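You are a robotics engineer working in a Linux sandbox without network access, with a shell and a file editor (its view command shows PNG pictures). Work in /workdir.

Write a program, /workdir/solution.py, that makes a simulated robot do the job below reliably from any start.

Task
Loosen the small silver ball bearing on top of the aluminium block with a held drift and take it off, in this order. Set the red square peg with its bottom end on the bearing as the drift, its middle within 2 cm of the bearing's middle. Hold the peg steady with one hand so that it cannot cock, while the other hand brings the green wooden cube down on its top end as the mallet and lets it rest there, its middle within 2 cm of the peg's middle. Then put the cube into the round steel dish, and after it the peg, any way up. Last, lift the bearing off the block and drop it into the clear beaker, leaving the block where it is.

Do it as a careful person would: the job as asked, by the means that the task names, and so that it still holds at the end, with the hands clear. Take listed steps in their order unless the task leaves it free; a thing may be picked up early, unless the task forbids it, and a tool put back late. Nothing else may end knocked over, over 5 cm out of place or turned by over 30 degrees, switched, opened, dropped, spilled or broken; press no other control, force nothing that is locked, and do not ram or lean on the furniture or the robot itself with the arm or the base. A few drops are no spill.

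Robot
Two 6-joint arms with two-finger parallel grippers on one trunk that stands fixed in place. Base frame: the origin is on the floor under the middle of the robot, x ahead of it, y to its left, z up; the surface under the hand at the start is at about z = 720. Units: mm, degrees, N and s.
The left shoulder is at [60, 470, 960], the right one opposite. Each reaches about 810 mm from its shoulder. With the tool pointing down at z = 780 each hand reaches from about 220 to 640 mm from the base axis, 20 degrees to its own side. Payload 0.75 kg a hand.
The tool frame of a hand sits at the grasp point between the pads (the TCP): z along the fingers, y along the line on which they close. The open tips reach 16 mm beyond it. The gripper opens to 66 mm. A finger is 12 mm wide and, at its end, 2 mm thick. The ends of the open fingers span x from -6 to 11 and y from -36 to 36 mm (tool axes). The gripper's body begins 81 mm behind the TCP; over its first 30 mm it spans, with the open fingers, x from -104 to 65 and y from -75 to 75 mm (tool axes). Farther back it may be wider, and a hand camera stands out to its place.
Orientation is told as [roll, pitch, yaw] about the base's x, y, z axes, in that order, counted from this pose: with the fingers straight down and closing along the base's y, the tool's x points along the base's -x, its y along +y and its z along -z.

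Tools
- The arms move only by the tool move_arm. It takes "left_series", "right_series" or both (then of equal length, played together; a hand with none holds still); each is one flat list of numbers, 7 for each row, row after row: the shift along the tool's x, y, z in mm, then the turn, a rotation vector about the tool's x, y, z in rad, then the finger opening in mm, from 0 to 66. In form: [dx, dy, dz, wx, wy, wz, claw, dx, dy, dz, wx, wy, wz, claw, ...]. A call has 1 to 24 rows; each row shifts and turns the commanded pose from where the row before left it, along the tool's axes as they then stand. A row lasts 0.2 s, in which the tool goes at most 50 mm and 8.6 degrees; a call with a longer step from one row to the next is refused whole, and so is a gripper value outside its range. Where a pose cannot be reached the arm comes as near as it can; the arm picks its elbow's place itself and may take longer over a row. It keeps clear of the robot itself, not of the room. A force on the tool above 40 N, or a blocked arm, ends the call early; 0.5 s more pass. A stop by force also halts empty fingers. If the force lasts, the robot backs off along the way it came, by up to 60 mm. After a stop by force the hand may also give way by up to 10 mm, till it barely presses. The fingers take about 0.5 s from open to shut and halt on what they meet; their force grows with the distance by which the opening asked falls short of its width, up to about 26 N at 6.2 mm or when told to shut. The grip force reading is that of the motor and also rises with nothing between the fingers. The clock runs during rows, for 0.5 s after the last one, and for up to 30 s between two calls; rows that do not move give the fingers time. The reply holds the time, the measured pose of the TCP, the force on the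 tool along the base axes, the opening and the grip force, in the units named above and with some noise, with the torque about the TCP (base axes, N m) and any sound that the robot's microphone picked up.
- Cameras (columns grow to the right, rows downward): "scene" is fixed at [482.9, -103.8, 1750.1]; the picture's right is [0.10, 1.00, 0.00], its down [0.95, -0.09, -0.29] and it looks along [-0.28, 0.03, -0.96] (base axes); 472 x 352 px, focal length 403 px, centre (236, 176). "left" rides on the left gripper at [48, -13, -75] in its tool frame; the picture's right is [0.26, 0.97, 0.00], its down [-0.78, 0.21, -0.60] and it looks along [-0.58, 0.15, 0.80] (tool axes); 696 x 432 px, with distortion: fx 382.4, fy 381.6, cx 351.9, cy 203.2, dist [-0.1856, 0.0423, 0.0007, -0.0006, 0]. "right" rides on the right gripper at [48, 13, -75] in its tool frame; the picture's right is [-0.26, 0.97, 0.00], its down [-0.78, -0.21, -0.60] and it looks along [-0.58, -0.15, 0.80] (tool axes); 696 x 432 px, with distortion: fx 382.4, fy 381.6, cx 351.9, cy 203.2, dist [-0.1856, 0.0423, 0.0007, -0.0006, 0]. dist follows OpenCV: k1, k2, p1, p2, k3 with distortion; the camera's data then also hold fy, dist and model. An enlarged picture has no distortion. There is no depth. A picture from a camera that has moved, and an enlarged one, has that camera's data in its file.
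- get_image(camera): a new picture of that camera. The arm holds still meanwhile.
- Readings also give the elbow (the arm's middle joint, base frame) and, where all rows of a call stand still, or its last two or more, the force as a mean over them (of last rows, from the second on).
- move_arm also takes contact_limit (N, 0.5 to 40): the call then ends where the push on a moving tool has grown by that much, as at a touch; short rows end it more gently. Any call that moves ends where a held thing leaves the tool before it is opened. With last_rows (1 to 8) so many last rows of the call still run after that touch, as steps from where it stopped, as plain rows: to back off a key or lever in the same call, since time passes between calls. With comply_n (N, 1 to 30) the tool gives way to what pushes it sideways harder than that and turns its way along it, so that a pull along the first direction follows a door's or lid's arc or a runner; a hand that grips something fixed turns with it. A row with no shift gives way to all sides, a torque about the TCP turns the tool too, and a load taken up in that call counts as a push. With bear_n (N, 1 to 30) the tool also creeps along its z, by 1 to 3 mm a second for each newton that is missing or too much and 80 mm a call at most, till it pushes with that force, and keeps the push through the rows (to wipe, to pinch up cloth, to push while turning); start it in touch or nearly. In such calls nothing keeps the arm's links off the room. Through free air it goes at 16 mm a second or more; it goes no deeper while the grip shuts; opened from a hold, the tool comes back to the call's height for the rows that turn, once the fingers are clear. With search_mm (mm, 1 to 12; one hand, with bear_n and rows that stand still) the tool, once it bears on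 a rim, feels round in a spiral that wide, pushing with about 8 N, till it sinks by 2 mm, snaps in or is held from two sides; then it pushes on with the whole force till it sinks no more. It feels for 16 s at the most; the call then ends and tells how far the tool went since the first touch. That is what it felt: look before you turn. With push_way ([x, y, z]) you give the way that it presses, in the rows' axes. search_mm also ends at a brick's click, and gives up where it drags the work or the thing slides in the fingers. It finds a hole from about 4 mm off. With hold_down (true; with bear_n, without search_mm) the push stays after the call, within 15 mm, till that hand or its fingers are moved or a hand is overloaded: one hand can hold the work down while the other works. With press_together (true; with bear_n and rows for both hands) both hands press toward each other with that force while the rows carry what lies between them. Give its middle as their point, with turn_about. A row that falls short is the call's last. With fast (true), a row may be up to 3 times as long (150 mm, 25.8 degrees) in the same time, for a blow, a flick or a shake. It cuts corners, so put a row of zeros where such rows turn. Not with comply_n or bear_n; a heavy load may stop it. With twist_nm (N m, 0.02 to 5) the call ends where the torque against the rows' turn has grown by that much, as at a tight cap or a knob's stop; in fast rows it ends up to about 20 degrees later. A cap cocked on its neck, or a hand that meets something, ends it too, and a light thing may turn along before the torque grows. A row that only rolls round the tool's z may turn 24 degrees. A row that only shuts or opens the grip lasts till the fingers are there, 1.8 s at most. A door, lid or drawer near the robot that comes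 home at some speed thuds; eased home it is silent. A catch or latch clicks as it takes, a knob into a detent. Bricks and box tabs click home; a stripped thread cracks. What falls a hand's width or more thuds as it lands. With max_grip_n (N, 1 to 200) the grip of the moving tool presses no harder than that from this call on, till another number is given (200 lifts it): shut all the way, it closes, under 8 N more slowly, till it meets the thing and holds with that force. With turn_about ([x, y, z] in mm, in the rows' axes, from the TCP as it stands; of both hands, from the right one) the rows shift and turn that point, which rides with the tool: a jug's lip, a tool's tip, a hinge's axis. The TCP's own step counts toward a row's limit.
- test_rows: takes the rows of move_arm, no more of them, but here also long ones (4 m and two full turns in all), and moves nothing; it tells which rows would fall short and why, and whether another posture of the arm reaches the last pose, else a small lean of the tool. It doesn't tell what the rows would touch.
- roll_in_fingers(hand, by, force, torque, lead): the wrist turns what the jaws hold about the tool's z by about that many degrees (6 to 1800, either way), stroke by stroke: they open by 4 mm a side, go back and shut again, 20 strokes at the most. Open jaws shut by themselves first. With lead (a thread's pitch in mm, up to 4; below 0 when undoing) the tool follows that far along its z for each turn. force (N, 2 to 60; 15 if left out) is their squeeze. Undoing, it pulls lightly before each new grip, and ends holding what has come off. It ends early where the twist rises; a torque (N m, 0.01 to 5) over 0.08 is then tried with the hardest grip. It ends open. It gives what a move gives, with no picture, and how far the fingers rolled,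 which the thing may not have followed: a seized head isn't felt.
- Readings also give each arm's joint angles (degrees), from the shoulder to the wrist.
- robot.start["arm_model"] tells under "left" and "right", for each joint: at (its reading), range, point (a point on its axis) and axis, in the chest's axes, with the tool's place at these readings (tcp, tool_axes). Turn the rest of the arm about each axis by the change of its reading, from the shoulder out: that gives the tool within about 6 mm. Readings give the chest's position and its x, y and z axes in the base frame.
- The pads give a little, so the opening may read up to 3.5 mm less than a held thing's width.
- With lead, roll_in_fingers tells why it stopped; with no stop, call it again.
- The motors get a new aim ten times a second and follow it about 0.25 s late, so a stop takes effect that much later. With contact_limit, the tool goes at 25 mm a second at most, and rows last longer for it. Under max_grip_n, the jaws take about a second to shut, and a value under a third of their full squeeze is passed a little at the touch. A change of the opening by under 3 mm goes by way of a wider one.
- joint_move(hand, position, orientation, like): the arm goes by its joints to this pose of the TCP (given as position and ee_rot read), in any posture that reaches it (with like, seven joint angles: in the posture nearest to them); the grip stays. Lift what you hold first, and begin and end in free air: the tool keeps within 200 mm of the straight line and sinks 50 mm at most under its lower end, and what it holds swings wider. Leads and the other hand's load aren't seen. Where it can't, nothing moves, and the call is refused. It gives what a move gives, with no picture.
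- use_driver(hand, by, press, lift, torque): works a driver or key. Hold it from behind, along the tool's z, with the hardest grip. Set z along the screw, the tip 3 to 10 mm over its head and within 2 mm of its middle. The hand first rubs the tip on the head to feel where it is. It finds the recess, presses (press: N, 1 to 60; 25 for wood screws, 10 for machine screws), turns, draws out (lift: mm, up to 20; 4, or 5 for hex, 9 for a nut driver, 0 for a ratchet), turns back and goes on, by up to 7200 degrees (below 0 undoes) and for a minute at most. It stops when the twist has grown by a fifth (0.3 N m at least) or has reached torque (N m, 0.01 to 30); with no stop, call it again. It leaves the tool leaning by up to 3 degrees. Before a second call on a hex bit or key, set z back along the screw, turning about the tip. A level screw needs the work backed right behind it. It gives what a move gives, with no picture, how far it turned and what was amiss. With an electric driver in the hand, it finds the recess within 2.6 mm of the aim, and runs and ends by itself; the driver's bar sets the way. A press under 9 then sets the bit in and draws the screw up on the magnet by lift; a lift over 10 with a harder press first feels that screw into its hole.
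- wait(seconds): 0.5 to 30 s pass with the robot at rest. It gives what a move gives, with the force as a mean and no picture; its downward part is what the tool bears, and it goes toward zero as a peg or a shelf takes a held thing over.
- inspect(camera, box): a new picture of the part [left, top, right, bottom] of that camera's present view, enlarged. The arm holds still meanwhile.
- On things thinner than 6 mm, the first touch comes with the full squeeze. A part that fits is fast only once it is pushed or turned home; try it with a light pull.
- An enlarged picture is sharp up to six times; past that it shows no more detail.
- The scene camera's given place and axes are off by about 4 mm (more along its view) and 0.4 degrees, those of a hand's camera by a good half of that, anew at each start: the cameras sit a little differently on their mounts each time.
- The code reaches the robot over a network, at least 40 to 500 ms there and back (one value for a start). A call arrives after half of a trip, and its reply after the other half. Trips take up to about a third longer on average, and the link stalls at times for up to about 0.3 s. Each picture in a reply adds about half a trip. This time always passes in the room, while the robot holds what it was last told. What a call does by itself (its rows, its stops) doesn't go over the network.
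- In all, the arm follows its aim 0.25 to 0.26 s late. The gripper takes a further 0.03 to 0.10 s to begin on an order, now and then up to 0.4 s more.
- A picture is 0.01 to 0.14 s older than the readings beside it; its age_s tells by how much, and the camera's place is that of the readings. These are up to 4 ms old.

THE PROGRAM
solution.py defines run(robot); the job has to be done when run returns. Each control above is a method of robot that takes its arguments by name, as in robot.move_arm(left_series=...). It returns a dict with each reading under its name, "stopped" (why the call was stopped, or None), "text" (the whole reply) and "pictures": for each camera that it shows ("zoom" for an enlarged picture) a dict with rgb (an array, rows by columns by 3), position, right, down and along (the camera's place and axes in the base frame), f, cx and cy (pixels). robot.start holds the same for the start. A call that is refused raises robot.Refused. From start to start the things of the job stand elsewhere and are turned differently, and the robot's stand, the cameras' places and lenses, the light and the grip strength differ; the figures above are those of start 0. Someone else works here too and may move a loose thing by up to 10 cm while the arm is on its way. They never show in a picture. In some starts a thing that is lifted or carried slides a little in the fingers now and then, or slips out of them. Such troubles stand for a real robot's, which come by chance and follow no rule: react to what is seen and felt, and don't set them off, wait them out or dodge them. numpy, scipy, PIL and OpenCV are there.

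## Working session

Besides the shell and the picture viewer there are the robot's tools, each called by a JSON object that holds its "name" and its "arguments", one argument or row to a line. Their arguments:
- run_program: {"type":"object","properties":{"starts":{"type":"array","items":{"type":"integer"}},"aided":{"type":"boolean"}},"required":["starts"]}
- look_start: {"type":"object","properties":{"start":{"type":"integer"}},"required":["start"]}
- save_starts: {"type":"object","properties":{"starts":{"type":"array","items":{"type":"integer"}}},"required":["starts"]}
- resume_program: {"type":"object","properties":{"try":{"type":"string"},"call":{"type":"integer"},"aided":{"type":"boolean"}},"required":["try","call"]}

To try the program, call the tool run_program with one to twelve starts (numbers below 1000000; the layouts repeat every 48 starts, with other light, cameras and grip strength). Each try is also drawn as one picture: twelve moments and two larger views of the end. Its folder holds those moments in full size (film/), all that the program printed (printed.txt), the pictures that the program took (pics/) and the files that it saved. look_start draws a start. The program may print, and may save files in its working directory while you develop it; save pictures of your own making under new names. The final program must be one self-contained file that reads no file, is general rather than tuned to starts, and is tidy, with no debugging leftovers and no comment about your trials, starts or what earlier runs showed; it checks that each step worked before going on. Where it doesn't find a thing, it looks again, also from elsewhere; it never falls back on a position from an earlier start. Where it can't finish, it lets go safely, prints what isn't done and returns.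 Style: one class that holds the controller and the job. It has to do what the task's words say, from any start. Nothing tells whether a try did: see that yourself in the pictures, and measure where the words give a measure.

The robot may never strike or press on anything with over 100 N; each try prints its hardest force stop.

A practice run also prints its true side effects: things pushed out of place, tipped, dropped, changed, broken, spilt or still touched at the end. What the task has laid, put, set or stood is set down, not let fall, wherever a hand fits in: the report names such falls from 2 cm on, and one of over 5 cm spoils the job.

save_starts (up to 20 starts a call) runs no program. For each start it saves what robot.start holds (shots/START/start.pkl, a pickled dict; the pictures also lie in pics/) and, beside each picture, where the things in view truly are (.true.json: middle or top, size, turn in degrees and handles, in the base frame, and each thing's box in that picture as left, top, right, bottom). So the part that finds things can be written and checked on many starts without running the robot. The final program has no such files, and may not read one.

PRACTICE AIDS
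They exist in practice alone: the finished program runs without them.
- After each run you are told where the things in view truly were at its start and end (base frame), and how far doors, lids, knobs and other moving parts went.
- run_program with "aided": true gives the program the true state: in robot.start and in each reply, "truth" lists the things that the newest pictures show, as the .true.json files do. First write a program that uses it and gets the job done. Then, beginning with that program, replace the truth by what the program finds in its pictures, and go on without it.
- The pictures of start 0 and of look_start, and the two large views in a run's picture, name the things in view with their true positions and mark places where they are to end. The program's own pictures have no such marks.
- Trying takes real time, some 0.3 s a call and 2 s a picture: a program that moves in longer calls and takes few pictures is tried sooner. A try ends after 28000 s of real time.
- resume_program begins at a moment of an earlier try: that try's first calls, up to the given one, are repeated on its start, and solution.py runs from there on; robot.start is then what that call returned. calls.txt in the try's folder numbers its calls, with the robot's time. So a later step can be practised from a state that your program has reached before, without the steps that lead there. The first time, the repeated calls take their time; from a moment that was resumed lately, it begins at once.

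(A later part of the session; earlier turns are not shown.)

View /workdir/dev/m.png

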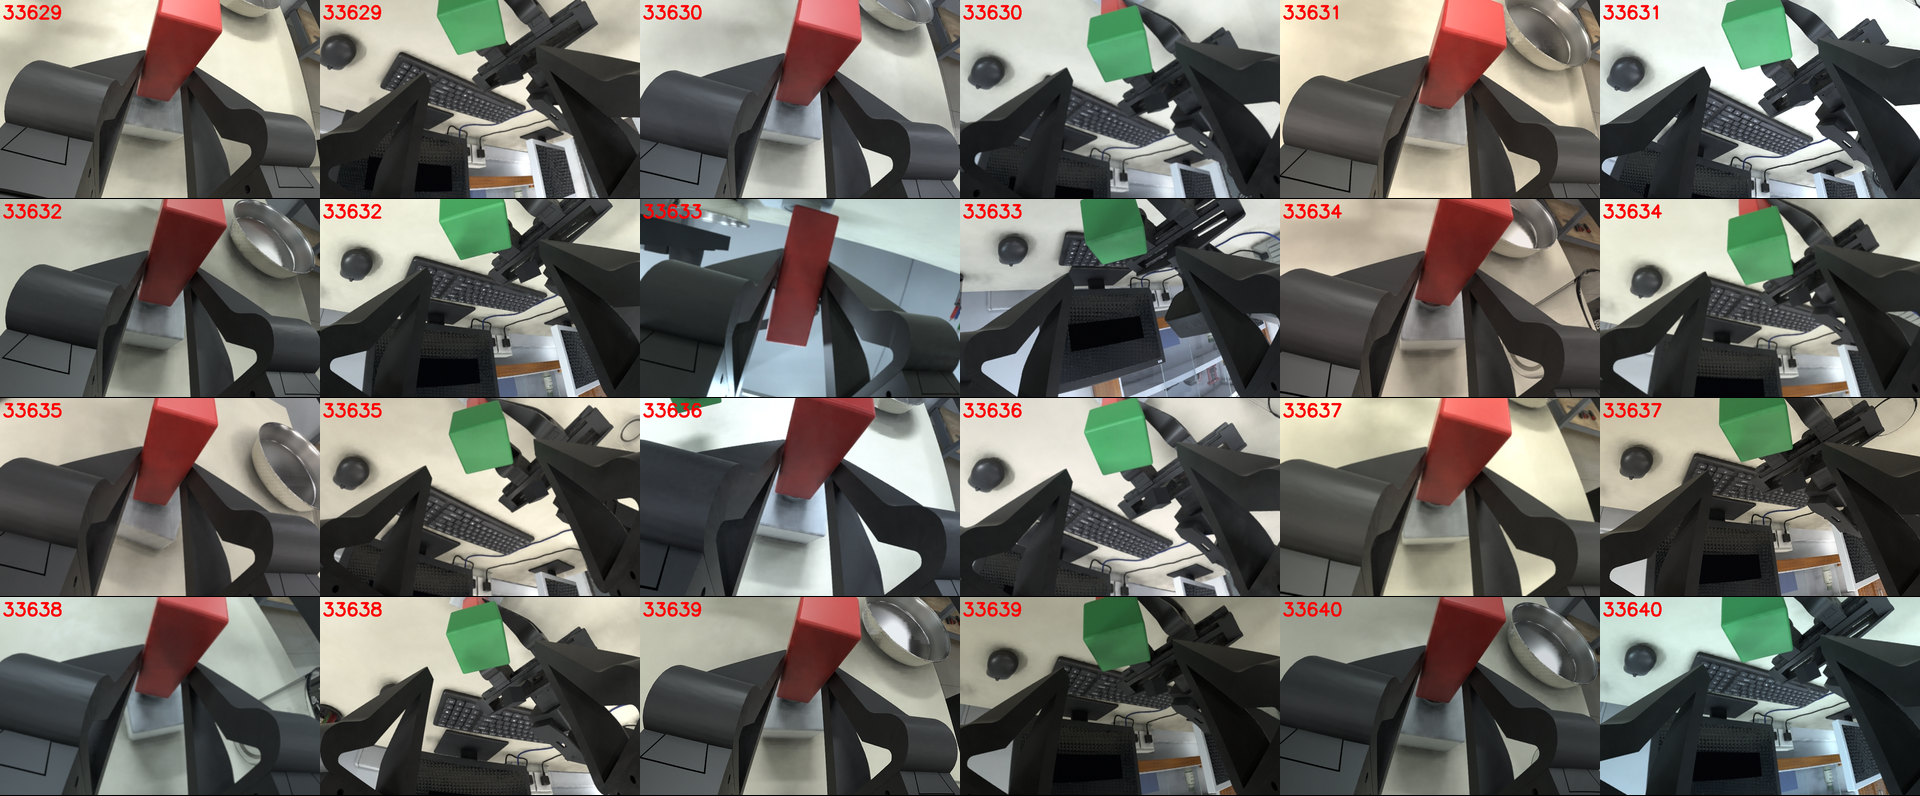

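```bash
cd /workdir; sed -n 420,860p job.py
```

```text
def pixel_motion(view, T, points):
    """How the pixels of a thing's points move as its pose T is nudged: (n, 2, 6)."""
    pixels = project(view, apply(T, points))
    return np.stack([project(view, apply(nudge(T, 0.01 * e), points)) - pixels
                     for e in np.eye(6)], -1) / 0.01


def turned_spread(R, spread):
    """The covariance of a nudge whose spread is given along the axes R."""
    axes = np.kron(np.eye(2), R)
    return axes @ np.diag(np.square(spread)) @ axes.T


def fit_noise(name, T):
    """The covariance of what an outline fit gets wrong, for a thing at T from the camera."""
    side, depth, angle = {'fingers': (0.1, 0.002, 0.1), 'dish': (1.2, 0.02, 3), 'beaker': (1., 0.025, 3),
                          'bearing': (0.3, 0.03, 4)}.get(name, (0.3, 0.01, 1.))
    ray = T[:3, 3]
    noise = np.diag([side + 0.0007 * np.linalg.norm(ray)] * 3 + [angle] * 3) ** 2
    noise[:3, :3] += depth ** 2 * np.outer(ray, ray)
    return noise


class Job:
    """The controller of both arms, and the job that it does with them."""

    def __init__(self, robot):
        self.robot = robot
        self.q, self.width = {}, {}
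        self.read(robot.start)
        self.command = {hand: arm_chain(hand, q - joint_lag(hand, q)[0])[0] for hand, q in self.q.items()}
        self.opening = dict.fromkeys(HANDS, WIDE_OPEN)
        self.trim = {hand: np.zeros((2, 6)) for hand in HANDS}
        self.load = dict.fromkeys(HANDS)    # what each hand carries
        self.holder = None                  # the hand that is steadying the peg
        self.mallet = None                  # the hand that is to wield the cube
        self.struck = False
        self.last_pose = {}                 # where each thing was before it was lost
        self.mirages = {name: [] for name in SIZE}  # where each thing only seemed to be
        self.suspects = set()               # the things that are to be searched for anew
        self.empty_beaker = None            # a picture of it from before the drop
        self.random = np.random.default_rng(0)

        # The filter keeps six numbers for each key: joint offsets, or a nudge of base[key].
        spreads = {'scene': [5, 5, 6, 0.45, 0.45, 0.45]}
        self.base = {'scene': self.camera_pose(robot.start['pictures']['scene'])}
        for hand in HANDS:
            spreads.update({(hand, part): spread for part, spread in ARM_ERRORS.items()})
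            self.base[hand, 'base'] = self.base[hand, 'flex'] = np.eye(4)
            self.base[hand, 'mount'] = (inverse(self.tool_reading(robot.start, hand))
                                        @ self.camera_pose(robot.start['pictures'][hand]))
        spreads.update({name: [0] * 6 for name in SIZE})
        self.slot = {key: slice(6 * i, 6 * i + 6) for i, key in enumerate(spreads)}
        self.mean = np.zeros(6 * len(spreads))
        self.cov = np.diag(np.concatenate(list(spreads.values())) ** 2)

    # -------------------------------------------------------------- readings

    def read(self, reply):
        for hand in HANDS:
            self.q[hand] = np.delete(np.array(reply[hand + '_joint angles'], float), 2)
            self.width[hand] = float(reply[hand + '_gripper_width'])

    @staticmethod
    def tool_reading(reply, hand):
        R = Rotation.from_euler('xyz', reply[hand + '_ee_rot'], degrees=True).as_matrix()
        return pose(np.array(reply[hand + '_position']), R @ TOOL_DOWN)

    @staticmethod
    def camera_pose(picture):
        axes = np.column_stack([picture['right'], picture['down'], picture['along']])
        return pose(np.array(picture['position']), Rotation.from_matrix(axes).as_matrix())

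    # ---------------------------------------------------------------- belief

    def estimate(self, key):
        return nudge(self.base[key], self.mean[self.slot[key]])

    def tool(self, hand, q=None):
        """The true pose of the tool at the joint readings q, by default the present ones."""
        q = (self.q[hand] if q is None else q) + self.mean[self.slot[hand, 'joints']]
        return self.estimate((hand, 'base')) @ arm_chain(hand, q)[0] @ self.estimate((hand, 'flex'))

    def solve(self, hand, T):
        """The joint readings at which the tool truly stands at T."""
        T = inverse(self.estimate((hand, 'base'))) @ T @ inverse(self.estimate((hand, 'flex')))
        return arm_joints(hand, T) - self.mean[self.slot[hand, 'joints']]

    def eye(self, camera):
        if camera == 'scene':
            return self.estimate('scene')
        return self.tool(camera) @ self.estimate((camera, 'mount'))

    def carrier(self, name):
        return next((hand for hand in HANDS if self.load[hand] == name), None)

    def where(self, name):
        hand = self.carrier(name)
        return self.tool(hand) @ self.estimate(name) if hand else self.estimate(name)

    def standing(self):
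        """The things that have been found and are not being carried."""
        return [name for name in SIZE if name in self.base and not self.carrier(name)]

    def sensitivity(self, function):
        """How the pose that function returns depends on the filter's numbers."""
        moved = []
        for i in range(len(self.mean)):
            self.mean[i] += 0.01
            moved.append(function())
            self.mean[i] -= 0.01
        return difference(np.array(moved), function()).T / 0.01

    def restart(self, name, T, spread, link=None):
        """Take T as a thing's pose; link carries over how it hangs together with the rest."""
        slot = self.slot[name]
        carry = np.eye(len(self.mean))
        carry[slot] = 0 if link is None else link
        self.cov = carry @ self.cov @ carry.T
        self.base[name], self.mean[slot] = T, 0
        self.loosen(name, spread)

    def loosen(self, key, spread):
        self.cov[self.slot[key], self.slot[key]] += np.diag(np.square(spread))

    def forget_flex(self, hand, distance, angle):
        """The arm's bending is known only near the posture where it was seen."""
        slot = self.slot[hand, 'flex']
        kept = np.exp(-distance / 300 - angle / 60)
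        self.mean[slot] *= kept
        self.cov[slot] *= kept
        self.cov[:, slot] *= kept
        self.loosen((hand, 'flex'), np.sqrt(1 - kept ** 2) * np.array(ARM_ERRORS['flex']))

    def doubt(self, hand):
        """Trust less in what has been learnt about an arm."""
        for part in ('base', 'joints', 'flex'):
            self.loosen((hand, part), 0.6 * np.array(ARM_ERRORS[part]))

    def attach(self, hand, name):
        """The thing now rides with the tool, centred and squared by the fingers."""
        def relative():
            return inverse(self.tool(hand)) @ self.where(name)
        grip, link = relative(), self.sensitivity(relative)
        grip[1, 3] = 0
        if name in BOXES:
            across = grip[:3, np.abs(grip[1, :3]).argmax()]
            tilt = np.cross(across * np.sign(across[1]), [0, 1, 0])
            grip = nudge(grip, np.concatenate([np.zeros(3), np.degrees(tilt)]))
        self.restart(name, grip, [1, 0.5, 1, 1.5, 1.5, 1], link * [[1], [0], [1], [0], [1], [0]])
        self.load[hand] = name

    def detach(self, hand, target):
        """The thing now rests on or in the target, below where the hand had it."""
        name = self.load[hand]
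        T, link = self.where(name), self.sensitivity(lambda: self.where(name))
        self.load[hand] = None
        R = levelled(name, T[:3, :3])
        T = pose(np.append(T[:2, 3], self.surface(target) + half_height(name, R)), R)
        self.restart(name, T, [1.5, 1.5, 0.5, 0.3, 0.3, 2], link * [[1], [1], [0], [0], [0], [1]])

    def surface(self, support):
        """The height at which things rest on or in the support."""
        if support not in SIZE or support in FLOOR:
            return TABLE + FLOOR.get(support, 0)
        T = self.where(support)
        return T[2, 3] + half_height(support, T[:3, :3])

    def over(self, point, support):
        """Whether the point lies within the support's footprint."""
        T = self.where(support)
        if support in WALL:
            return np.linalg.norm(point[:2] - T[:2, 3]) < WALL[support][0]
        local = T[:3, :3].T @ np.append(point[:2] - T[:2, 3], 0)
        return bool(np.all(np.abs(local) < SIZE[support] / 2))

    def rests_on(self, name, support):
        """Whether the thing is believed to rest on or in the support."""
        if not {name, support} <= set(self.standing()):
            return False
        T = self.where(name)
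        gap = T[2, 3] - half_height(name, T[:3, :3]) - self.surface(support)
        return self.over(T[:3, 3], support) and -4 < gap < (12 if support in WALL else 4)

    def supports(self, name):
        """What a thing may be found on or in, the topmost first."""
        possible = {'cube': ('peg', 'bearing', 'block', 'dish'),
                    'peg': ('cube', 'bearing', 'block', 'dish', 'beaker'),
                    'bearing': ('block', 'dish', 'beaker')}.get(name, ())
        return [support for support in possible if support in self.standing()]

    # ---------------------------------------------------------------- seeing

    def photograph(self, camera, box=None):
        if box is None:
            picture = self.robot.get_image(camera=camera)['pictures'][camera]
        else:
            picture = self.robot.inspect(camera=camera, box=box)['pictures']['zoom']
        if camera in HANDS:
            self.q[camera] = arm_joints(camera, self.camera_pose(picture) @ inverse(self.base[camera, 'mount']))
        return self.view_of(camera, picture)

    @staticmethod
    def view_of(camera, picture):
        return SimpleNamespace(
            camera=camera, rgb=picture['rgb'], size=np.array(picture['rgb'].shape[1::-1]),
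            focal=np.array([picture['f'], picture.get('fy', picture['f'])]),
            centre=np.array([picture['cx'], picture['cy']]),
            dist=picture.get('dist', np.zeros(5)), cache={})

    def enlarge(self, camera, name, point):
        """An enlarged picture round a point, or None if the camera doesn't see there."""
        view = self.view_of(camera, self.robot.start['pictures'][camera])
        local = apply(inverse(self.eye(camera)), point[None])[0]
        if not in_picture(view, local):
            return None
        half_rows = max((SIZE[name].max() / 2 + 28) * view.focal[0] / local[2], view.size[1] / 12)
        half = np.minimum(half_rows * view.size / view.size[1], view.size / 2)
        middle = np.clip(project(view, local), half, view.size - half)
        return self.photograph(camera, np.concatenate([middle - half, middle + half]).astype(int).tolist())

    def blockers(self, name, camera, q=None):
        """The spheres and boxes that may hide a thing, with the camera's arm at q."""
        spheres, boxes = [], [(other, self.where(other)) for other in self.standing()]
        for hand in HANDS:
            joints = q if hand == camera and q is not None else self.q[hand]
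            T = self.tool(hand, joints)
            fingers = finger_spheres(self.width[hand])
            spheres.append(np.column_stack([apply(T, fingers[:, :3]), fingers[:, 3]]))
            if hand != camera:
                centres, radii = self.arm_spheres(hand, joints)
                spheres.append(np.column_stack([centres, radii]))
            if self.load[hand]:
                boxes.append((self.load[hand], T @ self.estimate(self.load[hand])))
        if name == 'fingers':
            spheres = [np.zeros((0, 4))]
        return np.concatenate(spheres), [box for box in boxes if box[0] not in (name, 'beaker')]

    @staticmethod
    def hidden(points, eye, blockers):
        """Which of the points the blockers hide from the eye."""
        spheres, boxes = blockers
        length = np.linalg.norm(points - eye, axis=1)
        rays, offsets = (points - eye) / length[:, None], spheres[:, :3] - eye
        along = rays @ offsets.T
        miss = np.sum(offsets ** 2, 1) - along ** 2
        hidden = np.any((miss < (spheres[:, 3] + 0.006 * along) ** 2)
                        & (along > 0) & (along < length[:, None]), 1)
        for name, T in boxes:
            start, ends = apply(inverse(T), eye[None]), apply(inverse(T), points)
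            if name == 'dish':
                share = (SIZE[name][2] / 2 - ends[:, 2:]) / (start[:, 2:] - ends[:, 2:])
                crossing = ends + share * (start - ends)
                inside = [np.linalg.norm(p[:, :2], axis=1) < 70 for p in (ends, crossing)]
                hidden |= (share[:, 0] > 0.02) & (inside[0] != inside[1])
                continue
            half = SIZE[name] / 2 + [0.7, 0.7, 0]
            a, b = (-half - start) / (ends - start + 1e-9), (half - start) / (ends - start + 1e-9)
            enter, leave = np.minimum(a, b).max(1), np.maximum(a, b).min(1)
            hidden |= (enter < leave) & (enter > 0) & (enter < 1 - 3 / length)
        return hidden

    def edges(self, view, name, T, eye, blockers):
        """The part of a thing's outline that should show, for its pose T from the camera."""
        points, directions, normals, kinds = outline(name, inverse(T)[:3, 3], self.width.get(view.camera))
        local = apply(T, points)
        shown = in_picture(view, local)
        if blockers:
            walls = [('dish', eye @ T)] if name == 'dish' else []
            shown &= ~self.hidden(apply(eye, local), eye[:3, 3], (blockers[0], blockers[1] + walls))
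        pixels = project(view, local)
        across = unit(project(view, apply(T, points + 0.2 * directions)) - pixels)[:, ::-1] * [1, -1]
        outward = project(view, apply(T, points + 0.2 * normals)) - pixels
        across *= np.where(np.sum(across * outward, 1, keepdims=True) < 0, -1, 1)
        return SimpleNamespace(
            points=points[shown], pixels=pixels[shown], normals=across[shown], kinds=kinds[shown],
            count=np.sum(shown & (kinds != FAINT)), share=shown[kinds != FAINT].mean(),
            scale=view.focal[0] / np.linalg.norm(T[:3, 3]))

    def refine(self, view, name, guess, x, spread, eye, blockers):
        """Fit the outline to the picture from the nudge x on; spread is the nudge's prior."""
        prior = np.linalg.inv(spread)
        for stage in (4, 3, 2, 1.5, 1, 1):
            edges = self.edges(view, name, nudge(guess, x), eye, blockers)
            if edges.count < 8:
                return None
            slack = max(0.8, edges.scale * (0.9 if name in WALL else 0.3))
            reach = np.ceil(max(2 * slack, min(stage * edges.scale, 3 * stage)) + 0.5)
            offsets, clarity = nearest_edges(view, edges, reach)
            J = np.einsum('ni,nij->nj', edges.normals, pixel_motion(view, nudge(guess, x), edges.points))
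            start, misfit = x, offsets
            for _ in range(4):
                weights = clarity / (1 + (misfit / max(slack, reach / 2.5)) ** 2) ** 2
                weights *= min(1, 40 / len(weights)) / (0.7 * slack) ** 2
                information = J.T @ (J * weights[:, None]) + prior
                x = np.linalg.solve(information, J.T @ (weights * (offsets + J @ start)))
                misfit = offsets - J @ (x - start)
        agreement = (clarity * np.exp(-0.5 * (misfit / slack) ** 2))[edges.kinds != FAINT]
        return SimpleNamespace(pose=nudge(guess, x), nudge=x, cov=np.linalg.inv(information), edges=edges,
                               quality=agreement.sum() / (edges.count + 3), surprise=x @ prior @ x)

    def match(self, view, name, guesses, spread):
        """The best fit of a thing near any of the guessed poses from the camera, or None."""
        eye, blockers = self.eye(view.camera), self.blockers(name, view.camera)
        starts = []
        for guess in guesses:
            edges = self.edges(view, name, guess, eye, blockers)
            if edges.count < 8:
                continue
            J = pixel_motion(view, guess, edges.points).mean(0)
            scatter = J @ spread @ J.T + np.eye(2)
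            reach = int(min(3.5 * np.sqrt(scatter.diagonal().max()), 130))
            for score, shift in sweep(view, edges, reach, 4):
                pull = np.linalg.solve(scatter, shift)
                starts.append((score - 0.008 * shift @ pull, guess, spread @ J.T @ pull))
        starts.sort(key=lambda start: -start[0])
        fits = [self.refine(view, name, guess, x, spread, eye, blockers)
                for score, guess, x in starts[:4] if score > starts[0][0] - 0.15]
        return max((fit for fit in fits if fit), key=lambda fit: fit.quality - 0.005 * fit.surprise, default=None)

    def recognise(self, view, name, play=np.zeros(6), strict=False):
        """Fit a thing where it is believed to be, give or take play, and learn from the fit.

        Returns True if it is there, False if not, and None if too little of it would show.
        """
        def relative():
            thing = self.tool(view.camera) if name == 'fingers' else self.where(name)
            return inverse(self.eye(view.camera)) @ thing
        guess = relative()
        if guess[2, 3] < 30:
            return None
        edges = self.edges(view, name, guess, self.eye(view.camera), self.blockers(name, view.camera))
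        if edges.share < (0.6 if strict else 0.3) or edges.count < 14 or (name == 'bearing' and edges.scale < 0.9):
            return None
        cov = self.cov.copy()
        if name in SIZE:
            cov[self.slot[name], self.slot[name]] += np.diag(np.square(play))
        J = self.sensitivity(relative)
        spread = J @ cov @ J.T + fit_noise(name, guess)
        fit = self.match(view, name, [guess], spread)
        if not fit or fit.quality < (GOOD_FIT if strict else FAIR_FIT[name]) or fit.surprise > (14 if strict else 25):
            return False
        gain = cov @ J.T @ np.linalg.inv(spread)
        self.mean += gain @ fit.nudge
        cov -= gain @ (spread - fit.cov) @ gain.T
        self.cov = (cov + cov.T) / 2
        return True

    def track_load(self, view, hand):
        """Recognise a hand's load, which may have slid or swung in the fingers."""
        name, mount = self.load[hand], self.estimate((hand, 'mount'))
        grip, down = self.estimate(name), unit(self.tool(hand)[2, :3] * [-1, 0, -1])
        swings = range(-60, 61, 20) if name == 'peg' else (-20, 0, 20)
        guesses = [inverse(mount) @ nudge(grip, np.array([*slide * down, 0, swing, 0]))
                   for slide in (-12, 0, 12, 24, 36) for swing in swings]
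        spread = turned_spread(mount[:3, :3].T, [6, 1, 6, 2, 10, 2]) + fit_noise(name, guesses[0])
        fit = self.match(view, name, guesses, spread)
        if fit and fit.quality > FAIR_FIT[name]:
            distance, angle = apart(mount @ fit.pose, grip)
            if distance > 3 or angle > 5:
                self.restart(name, mount @ fit.pose, [3, 1, 3, 2, 4, 2])
        return self.recognise(view, name, [1, 0.1, 1, 0.5, 1.5, 0.3])

    def look(self, hand, aim=None):
        """Look with a hand's camera; tells whether its load and the aim are there."""
        view = self.photograph(hand)
        held, seen = self.load[hand], {}
        if not held and hand != self.holder:
            self.recognise(view, 'fingers', strict=True)
        if held in BOXES:
            seen[held] = self.track_load(view, hand)
        if aim in SIZE:
            seen[aim] = self.recognise(view, aim, STILL)
        for name in self.standing():
            if name != aim:
                self.recognise(view, name, STILL, strict=True)
        if seen.get(aim) is False:
            self.doubt(hand)
            seen[aim] = self.recognise(view, aim, [6, 6, 0.5, 1, 1, 8])
        return seen

    def sightings(self, view, name):
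        """The few places on the table or on a support that look most like the thing."""
        eye = self.eye(view.camera)
        tiles = [(np.array([x, y]), 'table') for x in range(210, 691, 60) for y in range(-450, 451, 60)]
        tiles += [(self.where(support)[:2, 3], support) for support in self.supports(name)]
        found = []
        for (xy, support), R in itertools.product(tiles, resting_orientations(name, 22.5)):
            T = inverse(eye) @ pose(np.append(xy, self.surface(support) + half_height(name, R)), R)
            if not in_picture(view, T[:3, 3]) or (eye[:3, :3] @ unit(T[:3, 3]))[2] > -0.55:
                continue
            edges = self.edges(view, name, T, eye, None)
            if edges.count < 14:
                continue
            (score, shift), = sweep(view, edges, int((50 if support == 'dish' else 38) * edges.scale), 1)
            J = pixel_motion(view, T, np.zeros((1, 3)))[0, :, :3] @ eye[:2, :3].T
            found.append((score * edges.share ** 0.5, (eye @ T)[:3, 3] + np.append(np.linalg.solve(J, shift), 0)))
        places, taken = [], [other for other in WALL if other in self.base and other not in self.supports(name)]
        for _, point in sorted(found, key=lambda entry: -entry[0]):
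            if (len(places) < 5 and all(np.linalg.norm(point - place) > 45 for place in places)
                    and all(self.distance(other, point) > 12 and not self.over(point, other) for other in taken)
                    and plausible(view, name, inverse(eye) @ pose(point))):
                places.append(point)
        return places

    def resting_poses(self, name, eye, point):
        """The poses in which the thing could rest on the line of sight through a point."""
        poses = []
        for R in resting_orientations(name, 10):
            for support in self.supports(name) + ['table']:
                if support == 'cube' and not lies(name, R):
                    continue
                height = self.surface(support) + half_height(name, R)
                centre = eye + (point - eye) * (height - eye[2]) / (point[2] - eye[2])
                if support == 'table' or self.over(centre, support):
                    poses.append(pose(centre, R))
                    break
        return np.array(poses)

    def examine(self, camera, name, point):
        """The best fit of a thing in an enlarged picture round a point, or None."""
        view = self.enlarge(camera, name, point)
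        if view is None:
            return None
        eye = self.eye(camera)
        poses = self.resting_poses(name, eye[:3, 3], point)
        lying, fits = np.array([lies(name, T) for T in poses]), []
        for askew, stance in itertools.product((False, True), np.unique(lying)):
            if askew and any(fit.quality > SURE_FIT for fit in fits):
                break
            guesses = inverse(eye) @ poses[lying == stance]
            play = [12, 12, 8, 12, 12, 12] if askew else [12, 12, 1, 1, 1, 8]
            fit = self.match(view, name, guesses, turned_spread(eye[:3, :3].T, play) + fit_noise(name, guesses[0]))
            if fit and fit.edges.share > 0.4 and plausible(view, name, fit.pose):
                mirage = any(apart(eye @ fit.pose, T)[0] < 30 for T in self.mirages[name])
                fit.view, fit.askew, fit.quality = view, askew, fit.quality - 0.12 * mirage - 0.06 * askew
                fits.append(fit)
        return max((fit for fit in fits if fit.quality > GOOD_FIT), key=lambda fit: fit.quality, default=None)

    def adopt(self, name, fit):
```

```bash
cd /workdir; sed -n 860,1260p job.py
```

```text
    def adopt(self, name, fit):
        """Take up the pose that a search has found."""
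        eye = self.eye(fit.view.camera)
        T = eye @ fit.pose
        if fit.askew and name in ('cube', 'peg'):
            self.restart(name, T, [30, 30, 8, 10, 10, 10])
        else:
            poses = self.resting_poses(name, eye[:3, 3], T[:3, 3])
            R = levelled(name, T[:3, :3])
            centre = poses[np.abs(half_height(name, poses[:, :3, :3]) - half_height(name, R)).argmin(), :3, 3]
            self.restart(name, pose(centre, R), [30, 30, 0.5, 0.3, 0.3, 10])
        self.recognise(fit.view, name)

    def find(self, camera, name):
        """Search a camera's picture for a thing; the belief stays as it was if it isn't found."""
        before = dict(self.base)
        if name in self.base:
            self.last_pose[name] = self.where(name)
            del self.base[name]
        former = self.last_pose.get(name)

        def places():
            if former is not None:
                yield former[:3, 3]
            if name == 'bearing':
                for support in self.supports(name):
                    yield np.append(self.where(support)[:2, 3], self.surface(support) + 3.5)
            yield from self.sightings(self.photograph(camera), name)

        fits = []
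        for fit in filter(None, (self.examine(camera, name, place) for place in places())):
            fits.append(fit)
            if fit.quality > SURE_FIT:
                break
        if not fits:
            self.base = before
            return False
        self.adopt(name, max(fits, key=lambda fit: fit.quality))
        T = self.where(name)
        if lies(name, T) and former is not None:
            # A lying peg's top end points as it did before, or away from where it stood.
            top_way = former[:3, 2] if lies(name, former) else T[:3, 3] - former[:3, 3]
            if T[:3, 2] @ top_way < 0:
                self.base[name] = self.base[name] @ pose(np.zeros(3), turn(0, 180))
        return True

    def suspect(self, name):
        """Have the next survey search for a thing anew, and rather elsewhere."""
        self.mirages[name].append(self.where(name))
        self.suspects.add(name)

    def beaker_floor(self):
        return self.enlarge('scene', 'beaker', self.where('beaker')[:3, 3] - 40 * UP)

    def beaker_filled(self):
        """Whether the beaker's floor looks otherwise than it did while it was empty."""
        floor = np.concatenate([ring_outline(radius, -40, 4 * radius, PLAIN)[0] for radius in range(3, 31, 3)])
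        floor = apply(inverse(self.eye('scene')) @ self.where('beaker'), floor)
        empty, now = (colours(view, floor, 3) for view in (self.empty_beaker, self.beaker_floor()))
        return bool(np.mean(np.abs(now - empty).max(1) > 0.08) > 0.04)

    def still_there(self, name, view=None):
        """Check a thing in the scene camera, without learning; None if it is hidden."""
        if name == 'bearing' and self.empty_beaker and self.rests_on(name, 'beaker'):
            return self.beaker_filled()     # the bearing may have landed any way up
        before = self.mean.copy(), self.cov.copy()
        view = view or self.enlarge('scene', name, self.where(name)[:3, 3])
        answer = view and self.recognise(view, name, [1.5, 1.5, 0.5, 3, 3, 2])
        self.mean, self.cov = before
        return answer

    def glance(self):
        """Stop the step if the scene camera shows that a thing has been moved."""
        view = self.photograph('scene')
        for name in self.standing():
            if self.still_there(name, view) is False and self.still_there(name) is False:
                before = dict(self.base), self.mean.copy(), self.cov.copy()
                former = self.where(name)
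                if self.find('scene', name) and apart(self.where(name), former)[0] > 12:
                    raise RuntimeError(f'the {name} has been moved')
                self.base, self.mean, self.cov = before

    def search(self, name):
        """Find a thing with the scene camera, or else with the hands from several places."""
        if self.find('scene', name):
            return
        self.release_peg()
        self.base.pop(name, None)
        for y, hand in itertools.product((470, 300, 130), HANDS):
            self.travel(hand, lookout(hand, y))
            self.look(hand)
            found = self.find(hand, name)
            self.park(hand)
            if found or self.find('scene', name):
                return
        raise RuntimeError(f'the {name} is nowhere to be seen')

    def survey(self):
        """Make sure of where everything is, and let both hands' cameras take their bearings."""
        for name in ('dish', 'beaker', 'cube', 'peg', 'block', 'bearing'):
            if name not in self.base or name in self.suspects or self.still_there(name) is False:
                self.search(name)
                self.suspects.discard(name)
        for hand in HANDS:
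            self.look(hand)

    # -------------------------------------------------------------- planning

    @contextmanager
    def supposing(self, hand, T, width=WIDE_OPEN):
        """Plan for a while as if the hand stood empty at T."""
        before = self.q[hand], self.width[hand], self.load[hand]
        self.q[hand], self.width[hand], self.load[hand] = self.solve(hand, T), width, None
        try:
            yield
        finally:
            self.q[hand], self.width[hand], self.load[hand] = before

    def arm_spheres(self, hand, q):
        """Centres and radii of spheres that fill an arm, up to the roots of its fingers."""
        _, elbow, wrist = arm_chain(hand, q)
        body, steps = body_spheres(hand), np.arange(6)[:, None] / 6
        links = [a[..., None, :] + steps * (b - a)[..., None, :]
                 for a, b in ((elbow, wrist), (elbow, shoulder(hand)))]
        return (np.concatenate([apply(self.tool(hand, q), body[:, :3])] + links, -2),
                np.concatenate([body[:, 3], np.full(12, 42.)]))

    def tip_spheres(self, hand, q, opening, load):
        """The same for the fingers and for their load, given as its name and grip."""
        spheres = finger_spheres(opening)
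        if load and load[1] is not None:
            spheres = np.concatenate([spheres, load_spheres(*load)])
        return apply(self.tool(hand, q), spheres[:, :3]), spheres[:, 3]

    def burden(self, hand):
        """The present opening and load of a hand."""
        name = self.load[hand]
        return self.width[hand], name and (name, self.estimate(name))

    def distance(self, name, points):
        local = (points - self.where(name)[:3, 3]) @ self.where(name)[:3, :3]
        half = SIZE[name] / 2
        if name in BOXES:
            return box_distance(local, -half, half)
        inner, outer = WALL.get(name, (-11, 11))
        section = np.stack([np.hypot(local[..., 0], local[..., 1]), local[..., 2]], -1)
        return box_distance(section, np.array([inner, -half[2]]), np.array([outer, half[2]]))

    def clearance(self, hand, q, opening, load=None, touch=()):
        """The free room round an arm in each posture; fingers and load may meet what touch names."""
        other = OTHER[hand]
        their_centres, their_radii = map(np.concatenate, zip(
            self.arm_spheres(other, self.q[other]), self.tip_spheres(other, self.q[other], *self.burden(other))))
        least = np.full(len(q), np.inf)
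        for (centres, radii), spared in ((self.arm_spheres(hand, q), ()),
                                         (self.tip_spheres(hand, q, opening, load), touch)):
            gaps = [box_distance(centres, *box) for box in (PLINTH, MONITOR, TOWER)]
            gaps += [self.distance(name, centres) for name in self.standing()
                     if name not in spared and not (load and name == load[0])]
            if 'table' not in spared:
                gaps += [centres[..., 2] - TABLE, box_distance(centres, *DESK_CLUTTER)]
            gap = np.min(gaps, axis=0)
            near = box_distance(centres, their_centres.min(0), their_centres.max(0)) < 120
            gap[near] = np.minimum(gap[near], (cdist(centres[near], their_centres) - their_radii).min(1))
            least = np.minimum(least, (gap - radii).min(-1))
        return least

    def rate(self, hand, T, hover, opening, load=None, touch=()):
        """The cost of each tool pose in T together with the pose from which it is reached."""
        q, q_hover = self.solve(hand, T), self.solve(hand, hover)
        cost = strain(q) + 0.5 * strain(q_hover)
        for joints, weight in ((q, 6), (q_hover, 3)):
            usable = np.isfinite(cost)
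            room = self.clearance(hand, joints[usable], opening, load, touch)
            cost[usable] += weight * shortfall(room, 2, 22)
        return cost

    def detour(self, hand, T):
        """A small cost for poses far from the hand's present one."""
        distance, angle = apart(T, self.tool(hand))
        return np.minimum(distance / 20 + angle / 10, 1) * 0.8 + distance / 2000 + angle / 600

    def touchable(self, name):
        """What the fingers may meet as they take hold of a thing."""
        on_block = name == 'bearing' and self.rests_on(name, 'block')
        return (name, 'table', 'block') if on_block else (name, 'table')

    def rate_grasps(self, hand, name, T, steady=False):
        """Tool poses that grasp a thing standing at T, with their costs."""
        if name == 'bearing':
            closing = turn(2, np.arange(0, 360, 15))[..., 0]
        else:
            closing = [s * axis for axis in T[:3, :3 if name == 'cube' else 2].T
                       for s in (-1, 1) if abs(axis[2]) < 0.75]
        tilts = np.arange(-65, 66, 5)
        tilts = tilts[np.abs(tilts) >= 50] if steady else tilts[np.abs(tilts) <= 55]
        downward = [unit(y * y[2] - UP) for y in closing]
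        R = np.concatenate([np.column_stack([np.cross(y, z), y, z]) @ turn(1, -tilts)
                            for y, z in zip(closing, downward)])
        tilts = np.tile(tilts, len(closing))
        if name == 'bearing':
            # The fingertips go down to what it rests on.
            rise = apply(pose(np.zeros(3), R), PINCH - [[x, 0, TIP_Z] for x in TIP_X])[..., 2].max(1) - 3.5
            offsets, cost = np.outer(rise, UP), ((tilts - 5) / 25) ** 2 + (rise - rise.min()) / 10
        elif steady:
            offsets, cost = -8 * UP, ((np.abs(tilts) - 62) / 15) ** 2
        else:
            # How far from the middle the pads bear; a deep or central grasp is the safer one.
            steps = (-6, 3) if name == 'cube' else (0, -15, 15, -29, 29) if lies(name, T) else (3, 18)
            step, R = np.repeat(steps, len(R)), np.tile(R, (len(steps), 1, 1))
            offsets = np.outer(step, T[:3, 2] if lies(name, T) else UP)
            cost = np.tile(((tilts - 5) / 45) ** 2, len(steps)) + np.abs(step - steps[0]) / 10
        tools = pose(T[:3, 3] + offsets - R @ PINCH, R)
        if lies(name, T):
            # A hand that leans sideways reaches farther out.
            leans = (0, -8, 8, -15, 15)
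            tools = np.concatenate([shifted(T @ pose(np.zeros(3), turn(2, lean)) @ inverse(T) @ tools,
                                            0.3 * abs(lean) * UP) for lean in leans])
            cost = np.concatenate([cost + (lean / 5) ** 2 for lean in leans])
        load, touch = (name, None) if steady else None, self.touchable(name)
        return tools, cost + self.rate(hand, tools, backed_off(tools), OPENING[name][0], load, touch)

    def rate_holds(self, T, count):
        """The best few tool poses that steady a peg at T, with costs that count the mallet's room."""
        holder = OTHER[self.mallet]
        with self.supposing(self.mallet, lookout(self.mallet)):
            tools, costs = self.rate_grasps(holder, 'peg', T, steady=True)
        costs += shortfall(unit(tools[:, :2, 2]) @ [0, SIDE[holder]], -0.2, 0.8)
        best = np.argsort(costs)[:count]
        cubes = pose(T[:3, 3] + 57.5 * UP, turn(2, np.arange(0, 360, 20)))
        for i in best[np.isfinite(costs[best])]:
            blow_costs = []
            with self.supposing(holder, tools[i], SIZE['peg'][0]):
                for tilt in (15, 40):
                    R = turn(1, -tilt) @ TOOL_DOWN
                    hold = pose(-R @ PINCH, R)
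                    blow_costs.append(self.rate(self.mallet, cubes @ hold, shifted(cubes @ hold, 30 * UP),
                                                OPENING['cube'][0], ('cube', inverse(hold)), ('peg',)) + tilt / 60)
            costs[i] += np.min(blow_costs)
        return tools[best], costs[best]

    def table_spots(self, name):
        """Free places on the table, with costs; the cube belongs on the mallet's side."""
        spots = np.array(list(itertools.product(range(320, 541, 44), range(-270, 271, 45))))
        others = np.array([self.where(other)[:2, 3] for other in self.standing() if other != name])
        radii = [SIZE[other][0] / 2 + 25 * (other == 'block') for other in self.standing() if other != name]
        side = -160 * SIDE[self.mallet] if name == 'cube' else 0
        costs = (np.abs(spots - [430, side]) @ [1 / 300, 1 / 150] + self.random.uniform(0, 0.2, len(spots))
                 + 8 * shortfall(cdist(spots, others) - radii, 30, 110).sum(1))
        return [(spots[i], costs[i]) for i in np.argsort(costs)[:30]]

    def goals(self, name, target):
        """The poses in which a thing may be set down on or in the target, with their costs."""
        if target == 'table':
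            spots = self.table_spots(name)
        elif target == 'dish':
            # The cube goes to one side, so that the peg finds room on the other.
            rings = {24: 0} if name == 'cube' else {26: 0, 38: 0.3}
            spots = [(self.where(target)[:2, 3] + radius * way, cost) for radius, cost in rings.items()
                     for way in turn(2, np.arange(0, 360, 30))[:, :2, 0]]
        else:
            spots = [(self.where(target)[:2, 3], 0)]
        yaws = np.arange(0, 360, 10 if len(spots) == 1 else 15)
        stances = [(np.eye(3), 0 * yaws)]
        if (name, target) == ('peg', 'bearing'):
            centre = np.append(spots[0][0], self.surface(target) + SIZE[name][2] / 2)
            holds = np.tile([self.rate_holds(pose(centre, R), 2)[1].min() for R in turn(2, yaws[yaws < 90])], 4)
            stances = [(np.eye(3), holds)]
        elif name == 'peg':
            # Lying on the table with its top end toward the robot, it is easy to stand up.
            lying = 4 + 3 * np.cos(np.radians(yaws)) if target == 'table' else 0.5 + 0 * yaws
            stances += [(turn(1, 90) @ turn(2, roll), lying) for roll in range(0, 360, 90)]
            stances += [(turn(0, 180), 0 * yaws)] * self.struck
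        if target == 'table' and self.carrier(name):
            stances.append((self.where(name)[:3, :3], 15 + 0 * yaws))   # at worst, just as it is held
        poses = [pose(np.append(xy, self.surface(target) + half_height(name, R)), turn(2, yaws) @ R)
                 for (R, _), (xy, _) in itertools.product(stances, spots)]
        costs = [a + b for (_, a), (_, b) in itertools.product(stances, spots)]
        return np.concatenate(poses), np.concatenate(costs)

    def rate_goals(self, hand, name, grip, target, goals):
        """The tool poses for letting go of a thing held with that grip, with their costs."""
        if target == 'beaker':
            choices = np.array(list(itertools.product(range(0, 360, 20), (-10, 0, 10, 25, 40), (12, 6, 0, -8))))
            azimuth, tilt, depth = choices.T
            R = turn(2, azimuth) @ turn(1, -tilt) @ TOOL_DOWN
            tools = pose(self.where(target)[:3, 3] + np.outer(47.5 - depth, UP) - R @ grip[:3, 3], R)
            cost, touch = (12 - depth) / 5 + np.abs(tilt) / 20, ()
        else:
            tools, cost = goals[0] @ inverse(grip), goals[1]
            touch = {'bearing': ('bearing', 'block'), 'dish': ('table',)}.get(target, (target,))
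            low = apply(tools, finger_spheres(OPENING[name][0])[:, :3])[..., 2].min(1)
            cost = np.where(low > self.surface(target), cost, np.inf)
        cost = cost + strain(self.solve(hand, tools))
        cheap = np.argsort(cost)[:300]
        tools, cost = tools[cheap], cost[cheap]
        return tools, cost + self.rate(hand, tools, shifted(tools, 30 * UP), OPENING[name][0], (name, grip), touch)

    def choose_grasp(self, name, target, hands):
        """The hand and tool pose that best serve to take a thing and to bring it to the target."""
        T, goals = self.where(name), self.goals(name, target)
        best, least = None, np.inf
        for hand in hands:
            tools, costs = self.rate_grasps(hand, name, T)
            costs += self.detour(hand, tools)
            for i in np.argsort(costs):
                if costs[i] < least:
                    cost = costs[i] + self.rate_goals(hand, name, inverse(tools[i]) @ T, target, goals)[1].min()
                    if cost < least:
                        best, least = (hand, tools[i]), cost
        return best

    def choose_goal(self, hand, target):
        """The best tool pose for letting go of the hand's load at the target, or None."""
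        name = self.load[hand]
        tools, costs = self.rate_goals(hand, name, self.estimate(name), target, self.goals(name, target))
        costs += self.detour(hand, tools)
        return tools[costs.argmin()] if np.isfinite(costs.min()) else None

    def roomy_opening(self, hand, name, T):
        """The opening of the fingers round a thing, as wide as is useful and as there is room for."""
        openings = np.linspace(*OPENING[name], 5)
        q = self.solve(hand, T[None])
        rooms = [self.clearance(hand, q, opening, (name, None), self.touchable(name))[0] for opening in openings]
        return openings[np.argmax(np.minimum(rooms, (openings - SIZE[name][0]) / 2) + openings / 100)]

    def viewpoints(self, hand, name, near):
        """Tool poses not far from near, from which the hand's camera sees a thing; best first."""
        thing = self.where(name)
        top = thing[:3, 3] + UP * max(half_height(name, thing[:3, :3]) - 20, 0)
        spots = itertools.product((-80, -45, -15), (-70, 0, 70), (75, 115, 160, 210))
        turns = [turn(2, yaw) @ near[:3, :3] @ turn(1, pitch)
                 for yaw in (-30, 0, 30) for pitch in (-15, 0, 15, 35)]
        tools = np.array([pose(top - R @ spot, R) for spot, R in itertools.product(spots, turns)])
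        q = self.solve(hand, tools)
        distance, angle = apart(tools, near)
        costs = strain(q) + distance / 120 + angle / 50
        usable = np.isfinite(costs)
        costs[usable] += 3 * shortfall(self.clearance(hand, q[usable], *self.burden(hand)), 15, 40)
        view, rated = self.view_of(hand, self.robot.start['pictures'][hand]), []
        for i in np.argsort(costs)[:80]:
            if np.isfinite(costs[i]):
                eye = tools[i] @ self.estimate((hand, 'mount'))
                T = inverse(eye) @ thing
                share = self.edges(view, name, T, eye, self.blockers(name, hand, q[i])).share
                rim = np.abs(project(view, T[:3, 3]) * 2 / view.size - 1).max()
                slant = 1 + unit(thing[:3, 3] - eye[:3, 3])[2]
                if share > 0.35:
                    rated.append((costs[i] + 4 * (1 - share) + 4 * max(rim - 0.55, 0) + 3 * slant ** 2, i))
        return [tools[i] for _, i in sorted(rated)]

    def route(self, hand, goal):
        """A dense path of joint angles to the goal that keeps clear of everything."""
        start, burden = self.q[hand], self.burden(hand)
        ample = 45 if self.load[hand] else 30       # a load may slide down on the way

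        def raised(q, height):
            T = self.tool(hand, q)
            inward = unit((shoulder(hand) - T[:3, 3]) * [1, 1, 0])
            return [self.solve(hand, shifted(T, height * UP + 0.3 * max(height - 30, 0) * inward))] if height else []

        def rated(corners):
            corners = np.array([start, *corners, goal])
            if not np.all(np.isfinite(strain(corners[1:-1]))):
                return np.inf, None
            path = np.concatenate([np.linspace(a, b, int(np.abs(b - a).max() / 1.5) + 2)[1:]
                                   for a, b in zip(corners, corners[1:])])
            tools = self.tool(hand, np.vstack([start, path]))
            distance, angle = apart(tools[1:], tools[:-1])
            gone = np.cumsum(distance + angle)
            room = self.clearance(hand, path, *burden)
            wanted = np.minimum(np.minimum(ends[0] + gone / 5, ends[1] + (gone[-1] - gone) / 5), ample)
            if np.any(room < np.minimum(wanted - 4, 6)):
                return np.inf, None
            return gone[-1] / 100 + max(np.max(wanted - room) - 2, 0) / 3, path

        ends = self.clearance(hand, np.array([start, goal]), *burden)
        heights = (0, 30, 65, 110, 170)
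        options = [rated(raised(start, a) + raised(goal, b)) for a in heights for b in heights]
        if min(cost for cost, _ in options) > 12:
            for _ in range(100):
                middle = (start + goal) / 2 + self.random.normal(size=6) * [12, 12, 15, 25, 20, 25]
                a, b = self.random.choice(heights[:3], 2)
                options.append(rated(raised(start, a) + [middle] + raised(goal, b)))
        path = min(options, key=lambda option: option[0])[1]
        if path is None:
            raise RuntimeError(f'the {hand} arm has no free way')
        return path

    # ---------------------------------------------------------------- moving

    def swing(self, hand, q):
        """Go by the robot's own joint move, which also makes the commanded pose known."""
        T = arm_chain(hand, q - joint_lag(hand, q)[0])[0]
        angles = Rotation.from_matrix(T[:3, :3] @ TOOL_DOWN).as_euler('xyz', degrees=True)
        self.read(self.robot.joint_move(hand=hand, position=T[:3, 3].tolist(), orientation=angles.tolist(),
                                        like=np.insert(q, 2, 0).tolist()))
        self.command[hand] = T

    def send(self, hand, commands, openings):
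        """Play commanded tool poses and finger openings, as rows."""
```

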